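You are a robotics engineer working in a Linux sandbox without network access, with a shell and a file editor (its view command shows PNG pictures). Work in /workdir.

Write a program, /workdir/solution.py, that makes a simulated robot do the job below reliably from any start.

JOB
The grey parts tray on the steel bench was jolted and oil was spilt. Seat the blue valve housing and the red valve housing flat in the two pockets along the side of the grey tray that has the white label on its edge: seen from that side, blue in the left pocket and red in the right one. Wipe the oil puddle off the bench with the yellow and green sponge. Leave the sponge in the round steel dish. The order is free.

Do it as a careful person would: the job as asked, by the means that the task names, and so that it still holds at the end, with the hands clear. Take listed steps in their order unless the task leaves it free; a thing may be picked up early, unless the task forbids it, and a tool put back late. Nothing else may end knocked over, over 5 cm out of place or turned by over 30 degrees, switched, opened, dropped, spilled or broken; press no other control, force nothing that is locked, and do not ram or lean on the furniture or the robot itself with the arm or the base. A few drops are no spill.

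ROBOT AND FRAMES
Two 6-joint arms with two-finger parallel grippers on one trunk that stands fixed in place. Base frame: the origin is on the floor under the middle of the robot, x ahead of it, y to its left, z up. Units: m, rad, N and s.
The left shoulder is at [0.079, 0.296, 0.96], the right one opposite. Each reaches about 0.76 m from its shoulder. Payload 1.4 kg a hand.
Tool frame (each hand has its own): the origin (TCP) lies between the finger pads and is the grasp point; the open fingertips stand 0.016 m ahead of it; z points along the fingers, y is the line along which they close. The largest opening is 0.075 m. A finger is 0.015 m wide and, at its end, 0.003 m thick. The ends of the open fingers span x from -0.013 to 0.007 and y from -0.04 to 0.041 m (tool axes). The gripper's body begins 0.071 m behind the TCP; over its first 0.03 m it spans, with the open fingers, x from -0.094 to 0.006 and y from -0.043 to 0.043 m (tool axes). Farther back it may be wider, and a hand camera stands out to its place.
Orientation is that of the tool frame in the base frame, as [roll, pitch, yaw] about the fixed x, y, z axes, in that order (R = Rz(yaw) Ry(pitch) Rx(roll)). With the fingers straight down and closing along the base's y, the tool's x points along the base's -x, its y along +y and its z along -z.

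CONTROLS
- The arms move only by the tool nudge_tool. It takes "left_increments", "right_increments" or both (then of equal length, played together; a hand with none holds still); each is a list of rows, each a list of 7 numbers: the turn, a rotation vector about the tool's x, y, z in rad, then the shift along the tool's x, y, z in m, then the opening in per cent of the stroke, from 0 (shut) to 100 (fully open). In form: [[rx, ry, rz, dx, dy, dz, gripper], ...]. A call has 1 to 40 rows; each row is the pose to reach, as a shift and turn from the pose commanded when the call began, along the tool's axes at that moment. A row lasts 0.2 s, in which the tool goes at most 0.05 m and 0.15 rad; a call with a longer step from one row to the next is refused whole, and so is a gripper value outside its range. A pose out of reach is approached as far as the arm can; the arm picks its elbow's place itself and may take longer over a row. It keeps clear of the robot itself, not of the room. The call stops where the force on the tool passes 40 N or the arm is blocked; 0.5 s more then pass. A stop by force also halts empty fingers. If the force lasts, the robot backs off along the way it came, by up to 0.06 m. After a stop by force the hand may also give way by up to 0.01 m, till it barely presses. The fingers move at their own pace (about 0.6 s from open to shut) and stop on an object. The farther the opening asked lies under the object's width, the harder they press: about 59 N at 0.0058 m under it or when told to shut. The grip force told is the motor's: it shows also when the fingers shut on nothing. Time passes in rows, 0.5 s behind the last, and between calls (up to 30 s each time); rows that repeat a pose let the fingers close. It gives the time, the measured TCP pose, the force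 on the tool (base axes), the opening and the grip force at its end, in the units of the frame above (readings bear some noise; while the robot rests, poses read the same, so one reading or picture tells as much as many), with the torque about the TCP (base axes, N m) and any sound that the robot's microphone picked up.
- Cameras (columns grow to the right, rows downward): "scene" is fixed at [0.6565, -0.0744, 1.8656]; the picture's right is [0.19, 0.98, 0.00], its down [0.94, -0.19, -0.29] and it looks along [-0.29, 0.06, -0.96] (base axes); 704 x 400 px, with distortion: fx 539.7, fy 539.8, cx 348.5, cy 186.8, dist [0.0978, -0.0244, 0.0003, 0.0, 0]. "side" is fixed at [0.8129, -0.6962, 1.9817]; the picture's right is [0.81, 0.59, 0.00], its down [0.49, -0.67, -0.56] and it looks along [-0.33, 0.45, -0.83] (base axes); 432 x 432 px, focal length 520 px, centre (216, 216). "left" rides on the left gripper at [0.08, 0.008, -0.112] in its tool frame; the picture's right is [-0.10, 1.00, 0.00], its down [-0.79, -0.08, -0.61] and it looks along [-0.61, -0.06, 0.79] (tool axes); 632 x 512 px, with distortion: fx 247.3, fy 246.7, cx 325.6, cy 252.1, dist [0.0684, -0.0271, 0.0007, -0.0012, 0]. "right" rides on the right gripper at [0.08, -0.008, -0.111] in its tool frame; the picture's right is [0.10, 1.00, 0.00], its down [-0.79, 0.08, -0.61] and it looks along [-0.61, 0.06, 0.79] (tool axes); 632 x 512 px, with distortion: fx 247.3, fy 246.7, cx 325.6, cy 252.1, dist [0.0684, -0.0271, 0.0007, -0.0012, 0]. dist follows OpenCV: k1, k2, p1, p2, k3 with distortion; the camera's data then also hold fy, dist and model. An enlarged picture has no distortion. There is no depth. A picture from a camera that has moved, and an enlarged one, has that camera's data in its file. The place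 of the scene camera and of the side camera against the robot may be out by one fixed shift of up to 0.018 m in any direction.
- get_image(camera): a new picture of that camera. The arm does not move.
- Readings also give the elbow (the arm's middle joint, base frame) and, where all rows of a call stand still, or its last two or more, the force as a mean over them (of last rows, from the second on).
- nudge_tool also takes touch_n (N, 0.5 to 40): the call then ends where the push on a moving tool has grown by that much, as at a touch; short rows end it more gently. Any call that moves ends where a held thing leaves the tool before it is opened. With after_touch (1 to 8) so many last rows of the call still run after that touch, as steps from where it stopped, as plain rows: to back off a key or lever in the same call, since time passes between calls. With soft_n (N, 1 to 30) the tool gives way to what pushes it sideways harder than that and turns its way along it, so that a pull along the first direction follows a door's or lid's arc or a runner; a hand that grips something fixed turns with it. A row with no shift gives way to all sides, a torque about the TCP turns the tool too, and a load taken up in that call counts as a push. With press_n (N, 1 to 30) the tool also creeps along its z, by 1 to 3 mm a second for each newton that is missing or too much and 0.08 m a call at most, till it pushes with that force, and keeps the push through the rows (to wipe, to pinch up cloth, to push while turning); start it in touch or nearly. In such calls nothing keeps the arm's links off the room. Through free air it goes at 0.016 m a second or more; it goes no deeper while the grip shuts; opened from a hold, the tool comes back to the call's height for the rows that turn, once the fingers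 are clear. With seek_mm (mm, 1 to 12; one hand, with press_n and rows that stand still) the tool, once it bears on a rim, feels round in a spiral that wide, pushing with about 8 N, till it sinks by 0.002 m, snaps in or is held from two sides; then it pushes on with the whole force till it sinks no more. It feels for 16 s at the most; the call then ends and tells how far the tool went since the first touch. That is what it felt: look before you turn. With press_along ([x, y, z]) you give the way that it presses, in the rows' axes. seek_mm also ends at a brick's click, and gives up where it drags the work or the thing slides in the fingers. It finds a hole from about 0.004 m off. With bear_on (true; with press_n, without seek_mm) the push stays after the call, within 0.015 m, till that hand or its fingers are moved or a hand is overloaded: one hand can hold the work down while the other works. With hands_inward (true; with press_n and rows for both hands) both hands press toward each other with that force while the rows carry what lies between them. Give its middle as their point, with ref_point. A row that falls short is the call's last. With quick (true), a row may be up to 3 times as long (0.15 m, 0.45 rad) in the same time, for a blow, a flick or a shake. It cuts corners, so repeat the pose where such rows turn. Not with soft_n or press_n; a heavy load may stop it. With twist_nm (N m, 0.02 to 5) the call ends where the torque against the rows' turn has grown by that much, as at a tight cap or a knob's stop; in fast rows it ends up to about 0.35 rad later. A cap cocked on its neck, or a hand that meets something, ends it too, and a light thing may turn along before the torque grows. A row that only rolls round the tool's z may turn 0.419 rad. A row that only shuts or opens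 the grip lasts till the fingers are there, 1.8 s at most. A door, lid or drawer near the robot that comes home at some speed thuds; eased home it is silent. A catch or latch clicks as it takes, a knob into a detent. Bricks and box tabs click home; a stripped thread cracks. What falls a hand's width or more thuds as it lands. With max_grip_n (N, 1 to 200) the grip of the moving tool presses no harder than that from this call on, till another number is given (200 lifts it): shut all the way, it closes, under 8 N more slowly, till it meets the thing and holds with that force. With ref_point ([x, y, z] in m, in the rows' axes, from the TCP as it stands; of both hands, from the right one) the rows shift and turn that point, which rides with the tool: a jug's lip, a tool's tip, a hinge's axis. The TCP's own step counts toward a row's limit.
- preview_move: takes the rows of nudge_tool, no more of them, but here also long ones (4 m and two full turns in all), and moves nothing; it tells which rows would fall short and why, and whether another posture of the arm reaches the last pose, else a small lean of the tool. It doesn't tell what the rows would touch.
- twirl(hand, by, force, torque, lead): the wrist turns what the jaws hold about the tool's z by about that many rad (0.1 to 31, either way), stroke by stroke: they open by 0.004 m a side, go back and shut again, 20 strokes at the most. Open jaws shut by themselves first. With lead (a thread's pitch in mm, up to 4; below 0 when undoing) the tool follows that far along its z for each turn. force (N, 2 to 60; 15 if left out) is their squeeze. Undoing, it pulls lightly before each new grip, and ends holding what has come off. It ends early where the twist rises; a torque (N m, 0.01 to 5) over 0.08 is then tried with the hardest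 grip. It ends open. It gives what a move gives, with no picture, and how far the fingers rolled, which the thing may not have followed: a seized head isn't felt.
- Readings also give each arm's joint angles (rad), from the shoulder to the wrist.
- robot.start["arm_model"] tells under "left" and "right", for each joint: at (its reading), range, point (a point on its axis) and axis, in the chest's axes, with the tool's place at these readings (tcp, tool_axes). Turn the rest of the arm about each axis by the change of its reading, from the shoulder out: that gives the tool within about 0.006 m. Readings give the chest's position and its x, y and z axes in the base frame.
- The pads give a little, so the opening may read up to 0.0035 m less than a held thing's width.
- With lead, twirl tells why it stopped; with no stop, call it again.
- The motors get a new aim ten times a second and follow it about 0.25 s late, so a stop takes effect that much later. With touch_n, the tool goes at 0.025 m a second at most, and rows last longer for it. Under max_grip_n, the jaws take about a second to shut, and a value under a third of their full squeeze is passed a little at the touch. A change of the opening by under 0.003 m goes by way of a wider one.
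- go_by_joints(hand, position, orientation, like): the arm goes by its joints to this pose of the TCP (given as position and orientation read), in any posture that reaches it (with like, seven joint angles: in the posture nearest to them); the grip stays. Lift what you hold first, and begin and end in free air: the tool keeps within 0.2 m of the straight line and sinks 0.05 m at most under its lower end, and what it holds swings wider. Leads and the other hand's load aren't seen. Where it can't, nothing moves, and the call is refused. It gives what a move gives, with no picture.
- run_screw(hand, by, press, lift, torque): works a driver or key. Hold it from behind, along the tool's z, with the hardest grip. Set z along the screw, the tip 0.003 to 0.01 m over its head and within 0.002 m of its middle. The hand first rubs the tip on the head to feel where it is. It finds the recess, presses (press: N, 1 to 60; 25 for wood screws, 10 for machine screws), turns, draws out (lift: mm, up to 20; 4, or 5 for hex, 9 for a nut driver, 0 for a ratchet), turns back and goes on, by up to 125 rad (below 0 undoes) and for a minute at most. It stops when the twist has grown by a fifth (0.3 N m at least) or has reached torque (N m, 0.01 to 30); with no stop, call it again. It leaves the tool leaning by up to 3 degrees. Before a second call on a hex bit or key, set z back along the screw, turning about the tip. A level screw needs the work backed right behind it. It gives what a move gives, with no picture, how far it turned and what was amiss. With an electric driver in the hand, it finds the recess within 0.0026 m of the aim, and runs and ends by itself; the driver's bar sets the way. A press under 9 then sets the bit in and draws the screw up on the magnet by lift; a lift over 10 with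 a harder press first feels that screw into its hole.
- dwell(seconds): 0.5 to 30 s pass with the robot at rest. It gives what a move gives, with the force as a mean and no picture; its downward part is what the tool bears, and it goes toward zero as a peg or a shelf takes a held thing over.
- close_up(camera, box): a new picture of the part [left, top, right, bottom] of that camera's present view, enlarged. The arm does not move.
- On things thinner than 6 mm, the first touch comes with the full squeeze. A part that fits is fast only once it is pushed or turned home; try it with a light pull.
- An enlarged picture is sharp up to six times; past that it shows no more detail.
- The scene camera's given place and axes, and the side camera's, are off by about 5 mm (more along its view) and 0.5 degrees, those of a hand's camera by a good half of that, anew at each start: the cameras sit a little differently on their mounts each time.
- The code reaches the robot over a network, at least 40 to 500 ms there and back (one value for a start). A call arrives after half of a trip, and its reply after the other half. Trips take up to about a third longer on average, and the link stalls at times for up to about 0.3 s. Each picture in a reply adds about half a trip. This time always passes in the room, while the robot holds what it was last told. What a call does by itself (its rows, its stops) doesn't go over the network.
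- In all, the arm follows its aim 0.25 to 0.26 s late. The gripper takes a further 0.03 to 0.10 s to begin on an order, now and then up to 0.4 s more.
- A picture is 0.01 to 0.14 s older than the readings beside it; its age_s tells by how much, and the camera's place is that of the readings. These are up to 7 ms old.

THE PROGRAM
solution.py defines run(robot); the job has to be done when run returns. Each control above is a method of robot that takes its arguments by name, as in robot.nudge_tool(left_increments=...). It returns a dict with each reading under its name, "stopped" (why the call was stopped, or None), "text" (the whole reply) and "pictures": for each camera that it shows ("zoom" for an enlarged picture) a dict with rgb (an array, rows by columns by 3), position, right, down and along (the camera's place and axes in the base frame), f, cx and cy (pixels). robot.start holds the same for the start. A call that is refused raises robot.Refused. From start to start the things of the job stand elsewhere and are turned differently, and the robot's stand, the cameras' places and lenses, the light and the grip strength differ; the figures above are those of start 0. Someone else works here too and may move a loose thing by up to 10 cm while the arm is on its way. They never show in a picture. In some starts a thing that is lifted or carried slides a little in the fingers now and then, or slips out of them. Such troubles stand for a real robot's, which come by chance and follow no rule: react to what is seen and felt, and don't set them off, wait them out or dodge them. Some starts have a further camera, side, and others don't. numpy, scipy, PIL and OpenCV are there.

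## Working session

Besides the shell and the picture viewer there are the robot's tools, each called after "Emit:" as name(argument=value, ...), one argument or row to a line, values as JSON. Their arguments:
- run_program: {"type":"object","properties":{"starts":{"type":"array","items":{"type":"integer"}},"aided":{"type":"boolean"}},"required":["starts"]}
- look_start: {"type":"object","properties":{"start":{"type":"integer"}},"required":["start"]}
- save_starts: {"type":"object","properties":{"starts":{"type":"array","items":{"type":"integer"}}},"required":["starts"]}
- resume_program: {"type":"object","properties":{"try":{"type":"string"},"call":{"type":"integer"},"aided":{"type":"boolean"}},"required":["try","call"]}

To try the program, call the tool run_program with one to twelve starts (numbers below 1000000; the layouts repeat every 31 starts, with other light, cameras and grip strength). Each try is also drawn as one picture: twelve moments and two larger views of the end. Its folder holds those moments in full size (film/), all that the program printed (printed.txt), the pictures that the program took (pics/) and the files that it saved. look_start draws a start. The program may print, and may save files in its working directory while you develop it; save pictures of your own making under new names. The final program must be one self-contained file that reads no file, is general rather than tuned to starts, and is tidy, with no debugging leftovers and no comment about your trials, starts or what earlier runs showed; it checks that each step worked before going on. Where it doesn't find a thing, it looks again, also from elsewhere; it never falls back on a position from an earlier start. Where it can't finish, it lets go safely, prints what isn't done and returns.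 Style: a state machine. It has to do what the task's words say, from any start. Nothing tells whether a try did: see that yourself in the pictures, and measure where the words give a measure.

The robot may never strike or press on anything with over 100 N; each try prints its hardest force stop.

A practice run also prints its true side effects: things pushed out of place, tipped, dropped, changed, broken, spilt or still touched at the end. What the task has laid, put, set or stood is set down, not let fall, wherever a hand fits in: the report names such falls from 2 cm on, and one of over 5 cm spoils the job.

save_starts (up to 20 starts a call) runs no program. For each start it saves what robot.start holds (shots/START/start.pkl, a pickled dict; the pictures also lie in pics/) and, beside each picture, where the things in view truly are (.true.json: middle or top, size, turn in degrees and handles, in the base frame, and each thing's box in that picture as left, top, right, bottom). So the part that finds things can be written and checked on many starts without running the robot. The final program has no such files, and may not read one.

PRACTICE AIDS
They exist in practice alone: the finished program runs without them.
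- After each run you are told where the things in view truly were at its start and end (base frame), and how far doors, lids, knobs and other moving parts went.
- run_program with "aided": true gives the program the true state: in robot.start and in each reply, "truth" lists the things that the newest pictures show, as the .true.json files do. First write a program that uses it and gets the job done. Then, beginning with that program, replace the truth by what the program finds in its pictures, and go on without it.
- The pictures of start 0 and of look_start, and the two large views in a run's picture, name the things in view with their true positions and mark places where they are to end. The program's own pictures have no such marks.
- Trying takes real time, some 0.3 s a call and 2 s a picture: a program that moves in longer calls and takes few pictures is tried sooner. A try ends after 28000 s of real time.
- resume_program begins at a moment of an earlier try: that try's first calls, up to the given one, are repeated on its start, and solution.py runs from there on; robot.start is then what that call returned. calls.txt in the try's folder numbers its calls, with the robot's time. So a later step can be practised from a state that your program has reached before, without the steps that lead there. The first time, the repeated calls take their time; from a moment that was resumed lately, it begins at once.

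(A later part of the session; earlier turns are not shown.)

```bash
        raise Setback(f'the {hand.side} hand does not come to its place over the {shape.name}')

    def let_go(self, lift):
        hand, shape = self.hand, self.hand.load
        self.bench.things[shape] = hand.load_pose
        hand.release(FULL_OPENING if shape is SPONGE else min(hand.opening + 0.014, FULL_OPENING))
        hand.move(raised(hand.pose, lift), 0.01, 0.008)

    # ---- the states

    def survey(self):
        self.park(*self.hands)
        self.eyes.survey()
        return State.CHOOSE if len(self.bench.things) == len(THINGS) and self.bench.oil is not None else State.SEARCH

    def search(self):
        """Look with the hands' cameras for what the fixed ones do not show."""
        bench = self.bench
        for hand in self.hands:
            self.hand = hand
            for x, y in ((0.34, 0.32), (0.48, 0.32), (0.46, 0.1), (0.32, 0.08)):
                if len(bench.things) == len(THINGS) and bench.oil is not None:
                    break
                place = np.array([x, y * hand.sign])
                travel(hand, bench, vantage(place, 0.2), None)
                view = hand, hand.picture(), place - (0.12, 0.22), place + (0.24, 0.22)
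                for shape in THINGS:
                    if shape not in bench:
                        self.eyes.spot(shape, *view)
                if bench.oil is None:
                    self.eyes.spot_oil(*view)
            self.park(hand)
        return State.CHOOSE

    def choose(self):
        """Take up the easiest open task; a thing that cannot go straight to its goal is first put within reach."""
        bench = self.bench
        self.seated = {housing for housing in self.seated
                       if housing in bench and TRAY in bench and sideways(bench[housing], bench.pocket(housing)) < 0.012}
        tasks = {shape for shape, _ in self.undone() if shape in bench and BASES[shape] in bench and self.tries[shape] < self.MOST_TRIES}
        if TRAY in bench and not self.label_read:
            if self.tries[TRAY] < 3:
                return State.READ_LABEL
            tasks &= {SPONGE}
        for relay in (False, True):
            options = []
            for shape, hand in product(tasks, self.hands):
                if relay or hand is self.owner(BASES[shape]):
                    grasp, cost = self.plan(hand, shape, relay)
                    if grasp:
                        options.append((cost + 30 * (shape is SPONGE) + 20 * self.tries[shape], shape, hand))
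            if options:
                _, self.thing, self.hand = min(options, key=lambda option: option[0])
                self.relay = relay
                self.tries[self.thing] += 1
                return State.PICK
        return State.FINISH

    def read_label(self):
        """Find the side of the tray that has the label; each try looks from another place."""
        bench = self.bench
        hand = self.hand = self.owner(TRAY)
        back, aside, height = ((0.1, 0, 0.09), (0.12, 0.03, 0.12), (0.08, -0.03, 0.07))[self.tries[TRAY]]
        self.tries[TRAY] += 1
        travel(hand, bench, vantage(bench[TRAY][:2, 3] - (back, aside), height))
        self.eyes.sight(hand, TRAY, wide=True)
        for other in self.hands:
            if other is not hand:
                other.shift_error[:2], other.doubt = hand.shift_error[:2], 0.022
        picture = hand.picture(apply(bench[TRAY], lattice([-TRAY.size[0] / 2], (-0.095, 0.095), (-0.02, 0.04))))
        if not shows_label(picture, bench[TRAY]):
            raise Setback('no white label shows on the side of the grey tray with the empty pockets')
        self.label_read = True
        return State.CHOOSE

    def pick(self):
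        hand, shape, bench = self.hand, self.thing, self.bench
        self.park(*(other for other in self.hands if other is not hand))
        for look in range(5):
            grasp = self.plan(hand, shape, self.relay)[0]
            if grasp is None:
                raise Setback(f'the {hand.side} hand finds no grip on the {shape.name}')
            hover = raised(bench[shape] @ grasp.tool, self.HOVER)
            if look and sideways(hand.pose, hover) < 0.03 and angle_between(hand.pose, hover) < 0.5:
                break
            hand.wanted_opening = FULL_OPENING
            travel(hand, bench, hover, 0.012)
            self.eyes.sight(hand, shape, wide=True)
        hand.wanted_opening = grasp.opening
        planned_at = bench[shape]

        def at(height):
            pose = bench[shape]
            if sideways(pose, planned_at) > 0.01 or abs(wrapped(yaw_of(pose) - yaw_of(planned_at), np.pi)) > 0.2:
                raise Setback(f'the {shape.name} is not where it was seen before')
            if angle_between(pose, planned_at) > np.pi / 2:
                pose = pose @ level(0, 0, 0, np.pi)
            return raised(pose @ grasp.tool, height)

        self.steer(shape, lambda: at(shape.size[2] - TIP_HEIGHT + 0.012), 0.004)
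        self.steer(shape, lambda: at(0), 0.002)
        in_hand = inv(hand.pose) @ bench.things.pop(shape)
        in_hand[1, 3] = (inv(grasp.tool))[1, 3]
        self.seated.discard(shape)
        hand.grip(shape, in_hand, *((SPONGE_WAIST, 15) if shape is SPONGE else (0, 200)))
        if abs(hand.opening - grasp.width) > (0.016 if shape is SPONGE else 0.004):
            hand.release(grasp.opening)
            raise Setback(f'the fingers have not shut squarely on the {shape.name}')
        hand.move(raised(hand.pose, 0.018), 0.006, 0.004)
        self.eyes.sight_load(hand, hand.picture(apply(hand.load_pose, shape.corners(0.025))))
        if self.relay:
            return State.PUT_DOWN
        if shape is not SPONGE:
            return State.SEAT
        return State.STOW if bench.oil is None or self.bench_clean else State.WIPE

    def seat(self):
        hand, shape, bench = self.hand, self.thing, self.bench
        in_tray = inv(bench[TRAY]) @ self.best_for_load(self.goals(shape))

        def at(height):
            return hand.holding(raised(bench[TRAY] @ in_tray, height))

        travel(hand, bench, at(0.025))
        self.eyes.sight(hand, TRAY, wide=True)
        for _ in range(3):
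            self.steer(TRAY, lambda: at(0.013), 0.0015)
            tips = apply(at(0), hand_points(hand.opening))[:, 2].min() - BENCH
            hand.move(at(max(0, TRAY.size[2] + 0.001 - tips)), 0.003)
            self.eyes.sight(hand, TRAY)
            if apply(hand.load_pose, shape.corners())[::2, 2].max() < BENCH + TRAY.size[2] - 0.003:
                break
        else:
            raise Setback(f'the {shape.name} does not go into its pocket')
        self.let_go(0.03)
        self.eyes.sight(hand, shape)
        pose, pocket = bench[shape], bench.pocket(shape)
        if sideways(pose, pocket) > 0.0055 or abs(pose[2, 3] - pocket[2, 3]) > 0.004 or tilt_of(pose) > 0.09:
            raise Setback(f'the {shape.name} does not lie flat in its pocket')
        self.seated.add(shape)
        return State.SURVEY

    def wipe(self):
        hand, bench = self.hand, self.bench
        oil = bench.oil if self.oil_left is None else self.oil_left
        for _ in range(3):
            self.wipe_over(oil)
            travel(hand, bench, hand.holding(raised(self.best_for_load(self.goals(SPONGE)), 0.045)))
            oil = self.eyes.oil_near(self.eyes.fixed[0], bench.oil)
            if len(oil) < 0.01 * len(bench.oil):
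                break
        return State.STOW

    def wipe_over(self, oil):
        """Press the sponge over the oil broadside, in one or two lanes."""
        hand, bench = self.hand, self.bench
        lane = self.best_for_load(turned(level(*oil[:, :2].mean(axis=0), BENCH, 0), ANY_TURN))
        way = 1 if lane[1, 1] > 0 else -1
        spots = apply(inv(lane), oil) * (1, way, 1)
        low, high = spots.min(axis=0), spots.max(axis=0)
        across, spare = (low[0] + high[0]) / 2, (high[0] - low[0] - 0.05) / 2
        rim = outline(*SPONGE.size[:2], SPONGE.radius, (0, 0, 0.012), 0.01)[0]
        for x in ([across - spare, across + spare] if spare > 0.003 else [across]):
            stops = [lane @ frame((x, way * y, 0)) for y in np.arange(low[1] - 0.005, high[1] + 0.035, 0.005)]
            stops = [stop for stop in stops if clearance(bench.blocks(), apply(stop, rim)) > 0.011]
            if len(stops) < 2:
                raise Setback('there is no room to wipe')
            travel(hand, bench, hand.holding(raised(stops[0], 0.015)))
            hand.move(hand.holding(stops[0]), 0.005)
            down = [float(value) for value in -UP @ hand.pose[:3, :3]]
            hand.move(hand.holding(stops[-1]), 0.01, press_n=4, press_along=down)
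            hand.move(raised(hand.pose, 0.025), 0.01, 0.004)

    def stow(self):
        hand, bench = self.hand, self.bench
        in_dish = inv(bench[DISH]) @ self.best_for_load(self.goals(SPONGE))

        def at(height):
            return hand.holding(raised(bench[DISH] @ in_dish, height))

        if sideways(hand.pose, at(0.045)) > 0.01 or angle_between(hand.pose, at(0.045)) > 0.1:
            travel(hand, bench, at(0.045))
        self.eyes.sight(hand, DISH, wide=True)
        self.steer(DISH, lambda: at(0.04), 0.004)
        hand.move(at(0.006), 0.008, 0.003)
        hand.move(at(0), 0.004)
        self.let_go(0.06)
        return State.SURVEY if bench.oil is None or self.bench_clean else State.CHECK_BENCH

    def check_bench(self):
        """Look at the puddle's place from nearby, where no glare hides oil."""
        hand, bench = self.hand, self.bench
        travel(hand, bench, vantage(bench.oil.mean(axis=0) + (0.02, 0, 0), 0.12), None)
        oil = self.eyes.oil_near(hand, bench.oil)
        self.bench_clean = len(oil) < 0.02 * len(bench.oil)
        self.oil_left = None if self.bench_clean else oil
        return State.SURVEY

    def put_down(self):
        """Set the load on a free place of the bench, to be gripped anew."""
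        hand = self.hand
        place = self.best_for_load(self.handy_places(hand.load, hand.load_pose))
        travel(hand, self.bench, hand.holding(raised(place, 0.015)))
        hand.move(hand.holding(place), 0.005)
        self.let_go(0.05)
        return State.SURVEY

    def recover(self):
        if self.hand.load is not None:
            return State.PUT_DOWN
        self.hand.move(raised(self.hand.pose, 0.05), 0.012)
        return State.SURVEY

    def finish(self):
        """Lower what is still held until it bears, let go, clear the hands and report."""
        hand = self.hand
        if hand.load is not None:
            with suppress(Setback):
                hand.move(raised(hand.pose, BENCH - hand.load_pose[2, 3]), 0.004, touch_n=15)
        if hand.load is not None:
            with suppress(Setback):
                self.let_go(0.05)
        for hand in self.hands:
            with suppress(Setback):
                self.park(hand)
        left = [words for _, words in self.undone()]
        print('Not done: ' + '; '.join(left) if left else 'The job is done.')
        return State.DONE


def run(robot):
    Job(robot).run()
EOF
python3 - <<'EOF'
def sub(path, old, new):
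    s=open(path).read(); assert s.count(old)==1,(path,old,s.count(old)); open(path,'w').write(s.replace(old,new))
A='/workdir/src/a_vision.py'; B='/workdir/src/b_arms.py'; D='/workdir/src/d_job.py'; H='/workdir/dev/hooks.py'
sub(A,"OPEN_FINGERS = make_open_fingers()\n","OPEN_FINGERS = make_open_fingers()\nTHINGS = (TRAY, DISH, SPONGE, BLUE, RED)\nBASES = {BLUE: TRAY, RED: TRAY, SPONGE: DISH}\n")
sub(B,"""        sign = 1 if side == 'left' else -1
        self.parking = tool_pose((0.22, 0.48 * sign, 1.0), 0.8 * sign)""","""        self.sign = 1 if side == 'left' else -1
        self.parking = tool_pose((0.22, 0.48 * self.sign, 1.0), 0.8 * self.sign)""")
sub(D,"SPONGE_WAIST = 0.032\n","SPONGE_WAIST = 0.032\nANY_TURN = np.radians([0, 180, 15, 195, -15, 165, 30, 210, -30, 150, 60, 240, -60, 120, 90, 270])\n")
sub(H,"""def _(old, hand, shape, pose, *a):
    t = _time.process_time(); g, c = old(hand, shape, pose, *a)""","""def _(old, hand, shape, bench, *a):
    t = _time.process_time(); g, c = old(hand, shape, bench, *a); pose = bench[shape]""")
s=open(H).read()
s=s.replace("for _s in State:","""@_wrap(Eyes, 'oil_near')
def _(old, self, camera, puddle):
    r = old(self, camera, puddle); _log('   oilnear', getattr(camera, 'name', 'hand'), len(puddle), len(r), *((r.min(0)[:2], r.max(0)[:2]) if len(r) else ())); return r
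@_wrap(globals(), 'oil_patches')
def _(old, picture, low, high, least):
    r = old(picture, low, high, least)
    if least < 1e-4:
        v, seen, _p = picture.top_view(low, high, BENCH, 0.001); im = np.clip(v, 0, 255).astype(np.uint8); im[~seen] //= 2; m = im.copy()
        for q in r:
            for u in q: cv2.circle(m, (int((u[1] - low[1]) * 1000), int((u[0] - low[0]) * 1000)), 1, (255, 0, 255), -1)
        _N[0] += 1; cv2.imwrite(f'f{_CALLS[0]:03d}_{_N[0]:02d}_oil.jpg', np.vstack([im, m])[..., ::-1])
    return r
@_wrap(Eyes, 'find')
def _(old, self, hand, picture, shape, wide):
    if wide:
        _N[0] += 1; _pk.dump(dict(rgb=np.clip(picture.rgb, 0, 255).astype(np.uint8), hidden=picture.hidden, pose=picture.pose, focal=picture.focal, centre=picture.centre, dist=picture.dist, hand=hand.pose, shape=shape.name, things={s.name: p for s, p in self.bench.things.items()}), open(f'w{_CALLS[0]:03d}_{_N[0]:02d}.pkl', 'wb'))
    return old(self, hand, picture, shape, wide)
@_wrap(globals(), 'shows_label')
def _(old, picture, tray):
    def b(ys): return picture.sample(picture.pixels(apply(tray, lattice([-TRAY.size[0] / 2], ys, np.linspace(0.004, 0.012, 5))))[None])[0].min(axis=2)
    e = np.linspace(0.045, 0.08, 8); _log('   label', np.percentile(b(np.linspace(-0.022, 0.022, 30)), 70) / np.median(b(np.r_[e, -e])))
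    return old(picture, tray)
for _s in State:""")
open(H,'w').write(s)
s=open('/workdir/dev/t_plan.py').read()
s=s.replace("""h=j.right if sh is SPONGE else j.left
        g,c=plan_grasp(h,sh,j.bench[sh],j.bench.blocks(sh),j.destinations(sh))""","""h=j.owner(BASES[sh])
        g,c=j.plan(h,sh,False)""").replace(",(j.left.mount_error[:3,3]*1000).round(1)","")
open('/workdir/dev/t_plan.py','w').write(s)
EOF
dev/build.sh && cd dev && python3 t_plan.py
```

```text
1561 solution.py
0 blue c  2.9 base  0.0 lean  0 roll  0 o54 | red  c  2.6 base  0.0 lean  0 roll  0 o54 | spon c 32.7 base 31.0 lean 36 roll  0 o75 2.6
1 blue c  0.7 base  0.0 lean  0 roll  0 o54 | red  c  5.4 base  4.6 lean  8 roll  0 o54 | spon c 30.4 base 20.0 lean  8 roll  8 o75 1.8
2 blue c  1.7 base  0.0 lean  0 roll  0 o54 | red  c  4.5 base  2.2 lean  4 roll  0 o54 | spon c  8.0 base  4.6 lean  8 roll  0 o75 0.3
3 blue c  0.1 base  0.0 lean  0 roll  0 o54 | red  c  2.4 base  0.0 lean  0 roll  0 o54 | spon c  4.2 base  2.2 lean  4 roll  0 o75 0.2
4 blue c  1.6 base  0.0 lean  0 roll  0 o54 | red  c  5.8 base  4.6 lean  8 roll  0 o54 | spon c  9.2 base  7.4 lean 12 roll  0 o75 0.5
5 blue c  1.3 base  0.0 lean  0 roll  0 o54 | red  c 18.7 base 17.8 lean 24 roll  0 o54 | spon c  6.3 base  4.6 lean  8 roll  0 o75 0.8
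6 blue c  2.5 base  0.0 lean  0 roll  0 o54 | red  c  5.8 base  4.6 lean  8 roll  0 o54 | spon c 14.0 base 10.6 lean 16 roll  0 o75 0.3
7 blue c  2.3 base  0.0 lean  0 roll  0 o54 | red  c  7.9 base  7.4 lean 12 roll  0 o54 | spon c  2.1 base  0.0 lean  0 roll  0 o75 0.3
8 blue c  6.2 base  6.0 lean  0 roll  0 o42 | red  c 14.7 base 14.0 lean 20 roll  0 o54 | spon c  5.4 base  0.0 lean  0 roll  0 o75 0.8
9 blue c  0.7 base  0.0 lean  0 roll  0 o54 | red  c  4.0 base  2.2 lean  4 roll  0 o54 | spon c 28.9 base 26.2 lean 32 roll  0 o75 1.4
10 blue c  6.5 base  6.0 lean  0 roll  0 o42 | red  c  4.9 base  4.6 lean  8 roll  0 o54 | spon c  0.6 base  0.0 lean  0 roll  0 o75 0.2
11 blue c  2.1 base  0.0 lean  0 roll  0 o54 | red  c  6.1 base  4.6 lean  8 roll  0 o54 | spon c  4.4 base  0.0 lean  0 roll  0 o75 0.1
12 blue c  0.3 base  0.0 lean  0 roll  0 o54 | red  c  8.0 base  7.4 lean 12 roll  0 o54 | spon c 76.7 base 50.0 lean 20 roll 20 o75 3.1
13 blue c  1.0 base  0.0 lean  0 roll  0 o54 | red  c 11.7 base 10.6 lean 16 roll  0 o54 | spon c 16.5 base 10.6 lean 16 roll  0 o75 0.8
14 blue c  1.5 base  0.0 lean  0 roll  0 o54 | red  c  5.6 base  4.6 lean  8 roll  0 o54 | spon c 33.6 base 21.8 lean 28 roll  0 o75 1.5
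15 blue c  1.5 base  0.0 lean  0 roll  0 o54 | red  c 38.0 base 36.0 lean 12 roll-12 o42 | spon c  1.3 base  0.0 lean  0 roll  0 o75 1.7
16 blue c  0.7 base  0.0 lean  0 roll  0 o54 | red  c  3.0 base  0.0 lean  0 roll  0 o54 | spon c 15.2 base 14.0 lean 20 roll  0 o75 0.6
17 blue c  3.1 base  0.0 lean  0 roll  0 o54 | red  c  9.2 base  0.0 lean  0 roll  0 o54 | spon c  3.4 base  0.0 lean  0 roll  0 o75 0.1
18 blue c  0.7 base  0.0 lean  0 roll  0 o54 | red  c 11.8 base 10.6 lean 16 roll  0 o54 | spon c 23.4 base 21.8 lean 28 roll  0 o75 1.2
19 blue c  1.7 base  0.0 lean  0 roll  0 o54 | red  c 19.3 base 17.8 lean 24 roll  0 o54 | spon c  5.9 base  4.6 lean  8 roll  0 o75 1.0
20 blue c  1.3 base  0.0 lean  0 roll  0 o54 | red  c  7.9 base  7.4 lean 12 roll  0 o54 | spon c  7.0 base  4.6 lean  8 roll  0 o75 0.3
21 blue c  2.7 base  0.0 lean  0 roll  0 o54 | red  c 12.4 base 10.6 lean 16 roll  0 o54 | spon c 12.8 base 10.6 lean 16 roll  0 o75 0.7
22 blue c  2.1 base  0.0 lean  0 roll  0 o54 | red  c  2.6 base  0.0 lean  0 roll  0 o54 | spon c 16.0 base 10.0 lean  4 roll -4 o75 0.6
23 blue c  0.7 base  0.0 lean  0 roll  0 o54 | red  c  9.6 base  7.4 lean 12 roll  0 o54 | spon c 10.4 base  7.4 lean 12 roll  0 o75 0.4
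24 blue c  3.0 base  0.0 lean  0 roll  0 o54 | red  c  3.0 base  2.2 lean  4 roll  0 o54 | spon c 15.0 base 12.2 lean  6 roll  4 o75 0.4
25 blue c  0.5 base  0.0 lean  0 roll  0 o54 | red  c  9.8 base  7.4 lean 12 roll  0 o54 | spon c 11.7 base 10.6 lean 16 roll  0 o75 0.5
26 blue c  1.9 base  0.0 lean  0 roll  0 o54 | red  c  9.6 base  7.4 lean 12 roll  0 o54 | spon c 25.2 base 21.8 lean 28 roll  0 o75 1.0
27 blue c  2.0 base  0.0 lean  0 roll  0 o54 | red  c  4.5 base  2.2 lean  4 roll  0 o54 | spon c  2.9 base  0.0 lean  0 roll  0 o75 0.1
28 blue c  0.2 base  0.0 lean  0 roll  0 o54 | red  c 24.8 base 24.2 lean  4 roll  0 o75 | spon c 14.3 base 10.0 lean  4 roll -4 o75 0.4
29 blue c  2.8 base  0.0 lean  0 roll  0 o54 | red  c 25.7 base 22.2 lean  9 roll -8 o54 | spon c  2.2 base  0.0 lean  0 roll  0 o75 0.9
30 blue c  0.1 base  0.0 lean  0 roll  0 o54 | red  c 45.0 base 43.8 lean 28 roll  0 o75 | spon c 76.6 base 67.0 lean 49 roll -7 o75 12.8
```

Emit:
run_program(
  starts=[3,0,12,30,15,28,29,18],
)

```text
start 3: the program ran to its end; ended at 309 s after 223 calls; force stops 0; side effects: none; picture: runs/011_start3/film.png
truly, at the start (base frame, m): valve housing middle [0.405, 0.153, 0.811], turned -2.0 degrees; grey tray first pocket top [0.424, 0.377, 0.808], turned -90.0 degrees; valve housing middle [0.504, 0.136, 0.811], turned -69.0 degrees; grey tray second pocket top [0.424, 0.283, 0.808], turned -90.0 degrees; sponge middle [0.363, 0.069, 0.816]; screw dish top [0.405, -0.389, 0.814], turned 100.0 degrees; part tray middle [0.46, 0.33, 0.808], turned -90.0 degrees; valve housing middle [0.496, 0.283, 0.819], turned -90.0 degrees; valve housing middle [0.496, 0.377, 0.819], turned -90.0 degrees; steel parts dish middle [0.405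, -0.389, 0.821], turned 100.0 degrees; part tray middle [0.662, 0.15, 0.808], turned -92.0 degrees; dust plug middle [0.698, 0.209, 0.835], turned -92.0 degrees; code reader middle [0.674, -0.149, 0.883], turned -160.0 degrees; valve housing middle [0.7, 0.196, 0.819], turned -92.0 degrees; dust plug middle [0.695, 0.115, 0.835], turned -92.0 degrees
truly, at the end (base frame, m): valve housing middle [0.424, 0.377, 0.819], turned -90.0 degrees; grey tray first pocket top [0.424, 0.377, 0.808], turned -90.0 degrees; valve housing middle [0.426, 0.283, 0.819], turned -90.0 degrees; grey tray second pocket top [0.424, 0.283, 0.808], turned -90.0 degrees; sponge middle [0.407, -0.389, 0.83]; screw dish top [0.405, -0.389, 0.814], turned 100.0 degrees; steel parts dish middle [0.405, -0.389, 0.821], turned 100.0 degrees; part tray middle [0.46, 0.33, 0.808], turned -90.0 degrees; valve housing middle [0.496, 0.377, 0.819], turned -90.0 degrees; valve housing middle [0.496, 0.283, 0.819], turned -90.0 degrees
truly, parts that move: cell lamp switch turns from 0 (shut) to 90 (open) degrees: 90 at the start, 90 to 90 on the way, 90 at the end; start button slides from 0 (shut) to 4 (open) mm: -0 at the start, -0 to -0 on the way, -0 at the end; reset button slides from 0 (shut) to 4 (open) mm: -0 at the start, -0 to -0 on the way, -0 at the end; tools drawer slides from 0 (shut) to 400 (open) mm: 0 at the start, 0 to 0 on the way, 0 at the end; spares drawer slides from 0 (shut) to 400 (open) mm: 0 at the start, 0 to 0 on the way, 0 at the end; parts scale tare button slides from 0 (shut) to 2 (open) mm: -0 at the start, -0 to -0 on the way, -0 at the end
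SEAT: the blue housing is not in the fingers
SEAT: the left hand does not come to its place over the grey tray
SEAT: the blue housing does not lie flat in its pocket
The job is done.
calls 223 clock 308.0 cpu 26

start 0: the program ran to its end; ended at 361 s after 223 calls; force stops 0; side effects: sponge was laid on the spill, not wiped over it; picture: runs/011_start0/film.png
truly, at the start (base frame, m): valve housing middle [0.395, 0.166, 0.811], turned 96.0 degrees; grey tray first pocket top [0.474, 0.377, 0.808], turned -90.0 degrees; valve housing middle [0.529, 0.125, 0.811], turned -106.0 degrees; grey tray second pocket top [0.474, 0.283, 0.808], turned -90.0 degrees; sponge middle [0.557, 0.019, 0.816]; screw dish top [0.523, -0.407, 0.814], turned -76.0 degrees; part tray middle [0.51, 0.33, 0.808], turned -90.0 degrees; valve housing middle [0.546, 0.283, 0.819], turned -90.0 degrees; valve housing middle [0.546, 0.377, 0.819], turned -90.0 degrees; part tray middle [0.712, 0.15, 0.808], turned -92.0 degrees
truly, at the end (base frame, m): valve housing middle [0.474, 0.377, 0.819], turned -90.0 degrees; grey tray first pocket top [0.474, 0.377, 0.808], turned -90.0 degrees; valve housing middle [0.476, 0.284, 0.819], turned -90.0 degrees; grey tray second pocket top [0.474, 0.283, 0.808], turned -90.0 degrees; sponge middle [0.557, 0.019, 0.816]; screw dish top [0.523, -0.407, 0.814], turned -76.0 degrees; steel parts dish middle [0.523, -0.407, 0.821], turned -76.0 degrees; part tray middle [0.51, 0.33, 0.808], turned -90.0 degrees; valve housing middle [0.546, 0.377, 0.819], turned -90.0 degrees; valve housing middle [0.546, 0.283, 0.819], turned -90.0 degrees
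truly, parts that move: cell lamp switch turns from 0 (shut) to 90 (open) degrees: 90 at the start, 90 to 90 on the way, 90 at the end; start button slides from 0 (shut) to 4 (open) mm: -0 at the start, -0 to -0 on the way, -0 at the end; reset button slides from 0 (shut) to 4 (open) mm: -0 at the start, -0 to -0 on the way, -0 at the end
SEAT: the red housing does not lie flat in its pocket
PICK: the blue housing is not in the fingers
PICK: the left hand finds no grip on the red housing
PICK: the sponge is not where it was seen before
PICK: the left hand finds no grip on the red housing
PICK: the sponge is not where it was seen before
PICK: the left hand finds no grip on the red housing
PICK: the right camera does not show the sponge
PICK: the left hand finds no grip on the red housing
PICK: the sponge is not where it was seen before
PICK: the left hand finds no grip on the red housing
PICK: the sponge is not where it was seen before
PICK: the left hand finds no grip on the red housing
PICK: the right camera does not show the sponge
PICK: the right camera does not show the sponge
Not done: the red housing is not seated; the oil is not wiped up; the sponge is not in the dish
calls 223 clock 361.2 cpu 79

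start 12: the program ran to its end; ended at 242 s after 144 calls; force stops 0; side effects: sponge tipped; sponge was laid on the spill, not wiped over it; picture: runs/011_start12/film.png
truly, at the start (base frame, m): valve housing middle [0.449, 0.1, 0.811], turned -9.0 degrees; grey tray first pocket top [0.474, 0.327, 0.808], turned -90.0 degrees; valve housing middle [0.536, 0.1, 0.811], turned -12.0 degrees; grey tray second pocket top [0.474, 0.233, 0.808], turned -90.0 degrees; sponge middle [0.618, -0.081, 0.816]; screw dish top [0.491, -0.351, 0.814], turned 166.0 degrees; part tray middle [0.51, 0.28, 0.808], turned -90.0 degrees; valve housing middle [0.546, 0.233, 0.819], turned -90.0 degrees; valve housing middle [0.546, 0.327, 0.819], turned -90.0 degrees; steel parts dish middle [0.491, -0.351, 0.821], turned 166.0 degrees
truly, at the end (base frame, m): valve housing middle [0.473, 0.327, 0.819], turned -90.0 degrees; grey tray first pocket top [0.474, 0.327, 0.808], turned -90.0 degrees; valve housing middle [0.474, 0.234, 0.819], turned -90.0 degrees; grey tray second pocket top [0.474, 0.233, 0.808], turned -90.0 degrees; sponge middle [0.619, -0.072, 0.833]; screw dish top [0.491, -0.351, 0.814], turned 166.0 degrees; steel parts dish middle [0.491, -0.351, 0.821], turned 166.0 degrees; part tray middle [0.51, 0.28, 0.808], turned -90.0 degrees; valve housing middle [0.546, 0.327, 0.819], turned -90.0 degrees; valve housing middle [0.546, 0.233, 0.819], turned -90.0 degrees
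truly, parts that move: cell lamp switch turns from 0 (shut) to 90 (open) degrees: 90 at the start, 90 to 90 on the way, 90 at the end; start button slides from 0 (shut) to 4 (open) mm: -0 at the start, -0 to -0 on the way, -0 at the end; reset button slides from 0 (shut) to 4 (open) mm: -0 at the start, -0 to -0 on the way, -0 at the end; gauge plunger slides from 0 (shut) to 29 (open) mm: -0 at the start, -0 to -0 on the way, -0 at the end; tools drawer slides from 0 (shut) to 400 (open) mm: 0 at the start, 0 to 0 on the way, 0 at the end
WIPE: the sponge is not in the fingers
PICK: the right hand does not come to its place over the sponge
PICK: the sponge is not where it was seen before
Not done: the oil is not wiped up; the sponge is not in the dish
calls 144 clock 241.2 cpu 57

start 30: the program ran to its end; ended at 692 s after 413 calls; force stops 0; side effects: sponge was laid on the spill, not wiped over it; picture: runs/011_start30/film.png
truly, at the start (base frame, m): valve housing middle [0.464, 0.084, 0.811], turned -178.0 degrees; grey tray first pocket top [0.524, 0.327, 0.808], turned -90.0 degrees; valve housing middle [0.62, 0.105, 0.811], turned 71.0 degrees; grey tray second pocket top [0.524, 0.233, 0.808], turned -90.0 degrees; sponge middle [0.653, -0.073, 0.816]; screw dish top [0.485, -0.291, 0.814], turned -166.0 degrees; part tray middle [0.56, 0.28, 0.808], turned -90.0 degrees; valve housing middle [0.596, 0.233, 0.819], turned -90.0 degrees; steel parts dish middle [0.485, -0.291, 0.821], turned -166.0 degrees; valve housing middle [0.596, 0.327, 0.819], turned -90.0 degrees
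truly, at the end (base frame, m): valve housing middle [0.524, 0.326, 0.819], turned -90.0 degrees; grey tray first pocket top [0.524, 0.327, 0.808], turned -90.0 degrees; valve housing middle [0.521, 0.233, 0.819], turned 90.0 degrees; grey tray second pocket top [0.524, 0.233, 0.808], turned -90.0 degrees; sponge middle [0.652, -0.072, 0.816]; screw dish top [0.485, -0.291, 0.814], turned -166.0 degrees; steel parts dish middle [0.485, -0.291, 0.821], turned -166.0 degrees; part tray middle [0.56, 0.28, 0.808], turned -90.0 degrees; valve housing middle [0.596, 0.327, 0.819], turned -90.0 degrees
truly, parts that move: cell lamp switch turns from 0 (shut) to 90 (open) degrees: 90 at the start, 90 to 90 on the way, 90 at the end; start button slides from 0 (shut) to 4 (open) mm: -0 at the start, -0 to -0 on the way, -0 at the end; reset button slides from 0 (shut) to 4 (open) mm: -0 at the start, -0 to -0 on the way, -0 at the end; tools drawer slides from 0 (shut) to 400 (open) mm: 0 at the start, 0 to 0 on the way, 0 at the end; shuttle switch turns from 0 (shut) to 90 (open) degrees: 0 at the start, 0 to 0 on the way, 0 at the end
SEAT: the left hand does not come to its place over the grey tray
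SEAT: the left hand does not come to its place over the grey tray
SEAT: the left hand does not come to its place over the grey tray
SEAT: the left hand does not come to its place over the grey tray
SEAT: the left hand does not come to its place over the grey tray
SEAT: the blue housing does not go into its pocket
PICK: the right hand finds no grip on the sponge
SEAT: the blue housing does not lie flat in its pocket
PICK: the right camera does not show the sponge
PICK: the right camera does not show the sponge
PICK: the right camera does not show the sponge
PICK: the right camera does not show the sponge
PICK: the right camera does not show the sponge
PICK: the right camera does not show the sponge
Not done: the blue housing is not seated; the oil is not wiped up; the sponge is not in the dish
calls 413 clock 691.5 cpu 172

start 15: the program ran to its end; ended at 189 s after 138 calls; force stops 0; side effects: none; picture: runs/011_start15/film.png
truly, at the start (base frame, m): valve housing middle [0.356, 0.062, 0.811], turned 138.0 degrees; grey tray first pocket top [0.424, 0.277, 0.808], turned -90.0 degrees; valve housing middle [0.545, 0.029, 0.811], turned 57.0 degrees; grey tray second pocket top [0.424, 0.183, 0.808], turned -90.0 degrees; sponge middle [0.381, -0.05, 0.816]; screw dish top [0.413, -0.361, 0.814], turned -12.0 degrees; part tray middle [0.46, 0.23, 0.808], turned -90.0 degrees; valve housing middle [0.496, 0.183, 0.819], turned -90.0 degrees; valve housing middle [0.496, 0.277, 0.819], turned -90.0 degrees; steel parts dish middle [0.413, -0.361, 0.821], turned -12.0 degrees; code reader middle [0.674, -0.249, 0.883], turned -160.0 degrees; part tray middle [0.662, 0.05, 0.808], turned -92.0 degrees; dust plug middle [0.698, 0.109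, 0.835], turned -92.0 degrees; valve housing middle [0.7, 0.096, 0.819], turned -92.0 degrees; dust plug middle [0.695, 0.015, 0.835], turned -92.0 degrees
truly, at the end (base frame, m): valve housing middle [0.425, 0.278, 0.819], turned -90.0 degrees; grey tray first pocket top [0.424, 0.277, 0.808], turned -90.0 degrees; valve housing middle [0.423, 0.183, 0.819], turned -90.0 degrees; grey tray second pocket top [0.424, 0.183, 0.808], turned -90.0 degrees; sponge middle [0.412, -0.36, 0.83]; screw dish top [0.413, -0.361, 0.814], turned -12.0 degrees; steel parts dish middle [0.413, -0.361, 0.821], turned -12.0 degrees; valve housing middle [0.496, 0.277, 0.819], turned -90.0 degrees; part tray middle [0.46, 0.23, 0.808], turned -90.0 degrees; valve housing middle [0.496, 0.183, 0.819], turned -90.0 degrees; cell lamp switch middle [0.645, 0.432, 0.867], turned to 90.0 degrees (shut 0.0, open 90.0); tools drawer middle [0.483, -0.449, 0.647], slid to 0.0 (shut 0.0, open 0.4); start button middle [0.645, 0.482, 0.862], slid to -0.0 (shut 0.0, open 0.004)
truly, parts that move: start button slides from 0 (shut) to 4 (open) mm: -0 at the start, -0 to -0 on the way, -0 at the end; cell lamp switch turns from 0 (shut) to 90 (open) degrees: 90 at the start, 90 to 90 on the way, 90 at the end; reset button slides from 0 (shut) to 4 (open) mm: -0 at the start, -0 to -0 on the way, -0 at the end; tools drawer slides from 0 (shut) to 400 (open) mm: 0 at the start, 0 to 0 on the way, 0 at the end; spares drawer slides from 0 (shut) to 400 (open) mm: 0 at the start, 0 to 0 on the way, 0 at the end; shuttle switch turns from 0 (shut) to 90 (open) degrees: 0 at the start, 0 to 0 on the way, 0 at the end
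SEAT: the red housing does not lie flat in its pocket
SEAT: the red housing does not lie flat in its pocket
The job is done.
calls 138 clock 188.7 cpu 31

start 28: the program ran to its end; ended at 168 s after 114 calls; force stops 0; side effects: none; picture: runs/011_start28/film.png
truly, at the start (base frame, m): valve housing middle [0.441, 0.11, 0.811], turned -175.0 degrees; grey tray first pocket top [0.424, 0.327, 0.808], turned -90.0 degrees; valve housing middle [0.5, 0.11, 0.811], turned -90.0 degrees; grey tray second pocket top [0.424, 0.233, 0.808], turned -90.0 degrees; sponge middle [0.518, -0.034, 0.816]; screw dish top [0.399, -0.363, 0.814], turned 89.0 degrees; valve housing middle [0.496, 0.233, 0.819], turned -90.0 degrees; part tray middle [0.46, 0.28, 0.808], turned -90.0 degrees; valve housing middle [0.496, 0.327, 0.819], turned -90.0 degrees; steel parts dish middle [0.399, -0.363, 0.821], turned 89.0 degrees; part tray middle [0.662, 0.1, 0.808], turned -92.0 degrees; dust plug middle [0.698, 0.159, 0.835], turned -92.0 degrees; dust plug middle [0.695, 0.065, 0.835], turned -92.0 degrees; code reader middle [0.674, -0.199, 0.883], turned -160.0 degrees; valve housing middle [0.7, 0.146, 0.819], turned -92.0 degrees; valve housing middle [0.696, 0.052, 0.819], turned -92.0 degrees
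truly, at the end (base frame, m): valve housing middle [0.426, 0.327, 0.819], turned -90.0 degrees; grey tray first pocket top [0.424, 0.327, 0.808], turned -90.0 degrees; valve housing middle [0.424, 0.231, 0.819], turned -90.0 degrees; grey tray second pocket top [0.424, 0.233, 0.808], turned -90.0 degrees; sponge middle [0.399, -0.363, 0.83]; screw dish top [0.399, -0.363, 0.814], turned 89.0 degrees; steel parts dish middle [0.399, -0.363, 0.821], turned 89.0 degrees; valve housing middle [0.496, 0.327, 0.819], turned -90.0 degrees; part tray middle [0.46, 0.28, 0.808], turned -90.0 degrees; valve housing middle [0.496, 0.233, 0.819], turned -90.0 degrees
truly, parts that move: cell lamp switch turns from 0 (shut) to 90 (open) degrees: 90 at the start, 90 to 90 on the way, 90 at the end; tools drawer slides from 0 (shut) to 400 (open) mm: 0 at the start, 0 to 0 on the way, 0 at the end; start button slides from 0 (shut) to 4 (open) mm: -0 at the start, -0 to -0 on the way, -0 at the end; reset button slides from 0 (shut) to 4 (open) mm: -0 at the start, -0 to -0 on the way, -0 at the end; spares drawer slides from 0 (shut) to 400 (open) mm: 0 at the start, 0 to 0 on the way, 0 at the end
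The job is done.
calls 114 clock 167.0 cpu 15

start 29: the program ran to its end; ended at 161 s after 105 calls; force stops 0; side effects: none; picture: runs/011_start29/film.png
truly, at the start (base frame, m): valve housing middle [0.389, 0.076, 0.811], turned -80.0 degrees; grey tray first pocket top [0.424, 0.277, 0.808], turned -90.0 degrees; valve housing middle [0.541, 0.043, 0.811], turned -114.0 degrees; grey tray second pocket top [0.424, 0.183, 0.808], turned -90.0 degrees; sponge middle [0.414, -0.031, 0.816]; screw dish top [0.451, -0.487, 0.814], turned 100.0 degrees; part tray middle [0.46, 0.23, 0.808], turned -90.0 degrees; valve housing middle [0.496, 0.183, 0.819], turned -90.0 degrees; valve housing middle [0.496, 0.277, 0.819], turned -90.0 degrees; code reader middle [0.674, -0.249, 0.883], turned -160.0 degrees; steel parts dish middle [0.451, -0.487, 0.821], turned 100.0 degrees; part tray middle [0.662, 0.05, 0.808], turned -92.0 degrees; dust plug middle [0.698, 0.109, 0.835], turned -92.0 degrees; valve housing middle [0.7, 0.096, 0.819], turned -92.0 degrees; dust plug middle [0.695, 0.015, 0.835], turned -92.0 degrees
truly, at the end (base frame, m): valve housing middle [0.423, 0.278, 0.819], turned -90.0 degrees; grey tray first pocket top [0.424, 0.277, 0.808], turned -90.0 degrees; valve housing middle [0.424, 0.183, 0.819], turned -90.0 degrees; grey tray second pocket top [0.424, 0.183, 0.808], turned -90.0 degrees; sponge middle [0.453, -0.487, 0.83]; screw dish top [0.451, -0.487, 0.814], turned 100.0 degrees; steel parts dish middle [0.451, -0.487, 0.821], turned 100.0 degrees; valve housing middle [0.496, 0.277, 0.819], turned -90.0 degrees; part tray middle [0.46, 0.23, 0.808], turned -90.0 degrees; valve housing middle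 [0.496, 0.183, 0.819], turned -90.0 degrees; tools drawer middle [0.483, -0.449, 0.647], slid to 0.0 (shut 0.0, open 0.4); cell lamp switch middle [0.645, 0.432, 0.867], turned to 90.0 degrees (shut 0.0, open 90.0); start button middle [0.645, 0.482, 0.862], slid to -0.0 (shut 0.0, open 0.004); reset button middle [0.645, 0.528, 0.862], slid to -0.0 (shut 0.0, open 0.004)
truly, parts that move: start button slides from 0 (shut) to 4 (open) mm: -0 at the start, -0 to -0 on the way, -0 at the end; cell lamp switch turns from 0 (shut) to 90 (open) degrees: 90 at the start, 90 to 90 on the way, 90 at the end; reset button slides from 0 (shut) to 4 (open) mm: -0 at the start, -0 to -0 on the way, -0 at the end; tools drawer slides from 0 (shut) to 400 (open) mm: 0 at the start, 0 to 0 on the way, 0 at the end; shuttle switch turns from 0 (shut) to 90 (open) degrees: 0 at the start, 0 to 0 on the way, 0 at the end; ultrasonic bath timer knob turns from 0 (shut) to 270 (open) degrees: 0 at the start, 0 to 0 on the way, 0 at the end
The job is done.
calls 105 clock 160.7 cpu 23

start 18: the program ran to its end; ended at 272 s after 210 calls; force stops 2, the hardest at 40 N; side effects: none; picture: runs/011_start18/film.png
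truly, at the start (base frame, m): valve housing middle [0.388, 0.166, 0.811], turned -161.0 degrees; grey tray first pocket top [0.474, 0.377, 0.808], turned -90.0 degrees; valve housing middle [0.564, 0.159, 0.811], turned -148.0 degrees; grey tray second pocket top [0.474, 0.283, 0.808], turned -90.0 degrees; sponge middle [0.48, 0.066, 0.816]; screw dish top [0.494, -0.341, 0.814], turned -62.0 degrees; part tray middle [0.51, 0.33, 0.808], turned -90.0 degrees; valve housing middle [0.546, 0.283, 0.819], turned -90.0 degrees; valve housing middle [0.546, 0.377, 0.819], turned -90.0 degrees; steel parts dish middle [0.494, -0.341, 0.821], turned -62.0 degrees
truly, at the end (base frame, m): valve housing middle [0.475, 0.377, 0.819], turned -90.0 degrees; grey tray first pocket top [0.474, 0.377, 0.808], turned -90.0 degrees; valve housing middle [0.564, 0.161, 0.811], turned -153.0 degrees; grey tray second pocket top [0.474, 0.283, 0.808], turned -90.0 degrees; sponge middle [0.501, -0.342, 0.83]; screw dish top [0.494, -0.341, 0.814], turned -62.0 degrees; steel parts dish middle [0.494, -0.341, 0.821], turned -62.0 degrees; part tray middle [0.51, 0.33, 0.808], turned -90.0 degrees; valve housing middle [0.546, 0.377, 0.819], turned -90.0 degrees; valve housing middle [0.546, 0.283, 0.819], turned -90.0 degrees; cell lamp switch middle [0.695, 0.532, 0.867], turned to 90.0 degrees (shut 0.0, open 90.0)
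truly, parts that move: cell lamp switch turns from 0 (shut) to 90 (open) degrees: 90 at the start, 90 to 90 on the way, 90 at the end; start button slides from 0 (shut) to 4 (open) mm: -0 at the start, -0 to -0 on the way, -0 at the end; reset button slides from 0 (shut) to 4 (open) mm: -0 at the start, -0 to -0 on the way, -0 at the end; test button slides from 0 (shut) to 4 (open) mm: -0 at the start, -0 to -0 on the way, -0 at the end; tools drawer slides from 0 (shut) to 400 (open) mm: 0 at the start, 0 to 0 on the way, 0 at the end; ultrasonic bath timer knob turns from 0 (shut) to 270 (open) degrees: 0 at the start, 0 to 0 on the way, 0 at the end
PICK: the red housing is not where it was seen before
PICK: the red housing is not where it was seen before
PICK: the red housing is not where it was seen before
PICK: the red housing is not where it was seen before
PICK: the left hand was stopped: stopped in row 3 (left hand): the force on the tool passed its limit at 40 N (the readings are from after the stop); the commanded pose is now the measured one
PICK: the red housing is not where it was seen before
PICK: the left camera does not show the red housing
RECOVER: the left hand was stopped: stopped in row 4 (left hand): the force on the tool passed its limit at 40 N (the readings are from after the stop); the commanded pose is now the measured one
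Not done: the red housing is not seated
calls 210 clock 271.5 cpu 42
```

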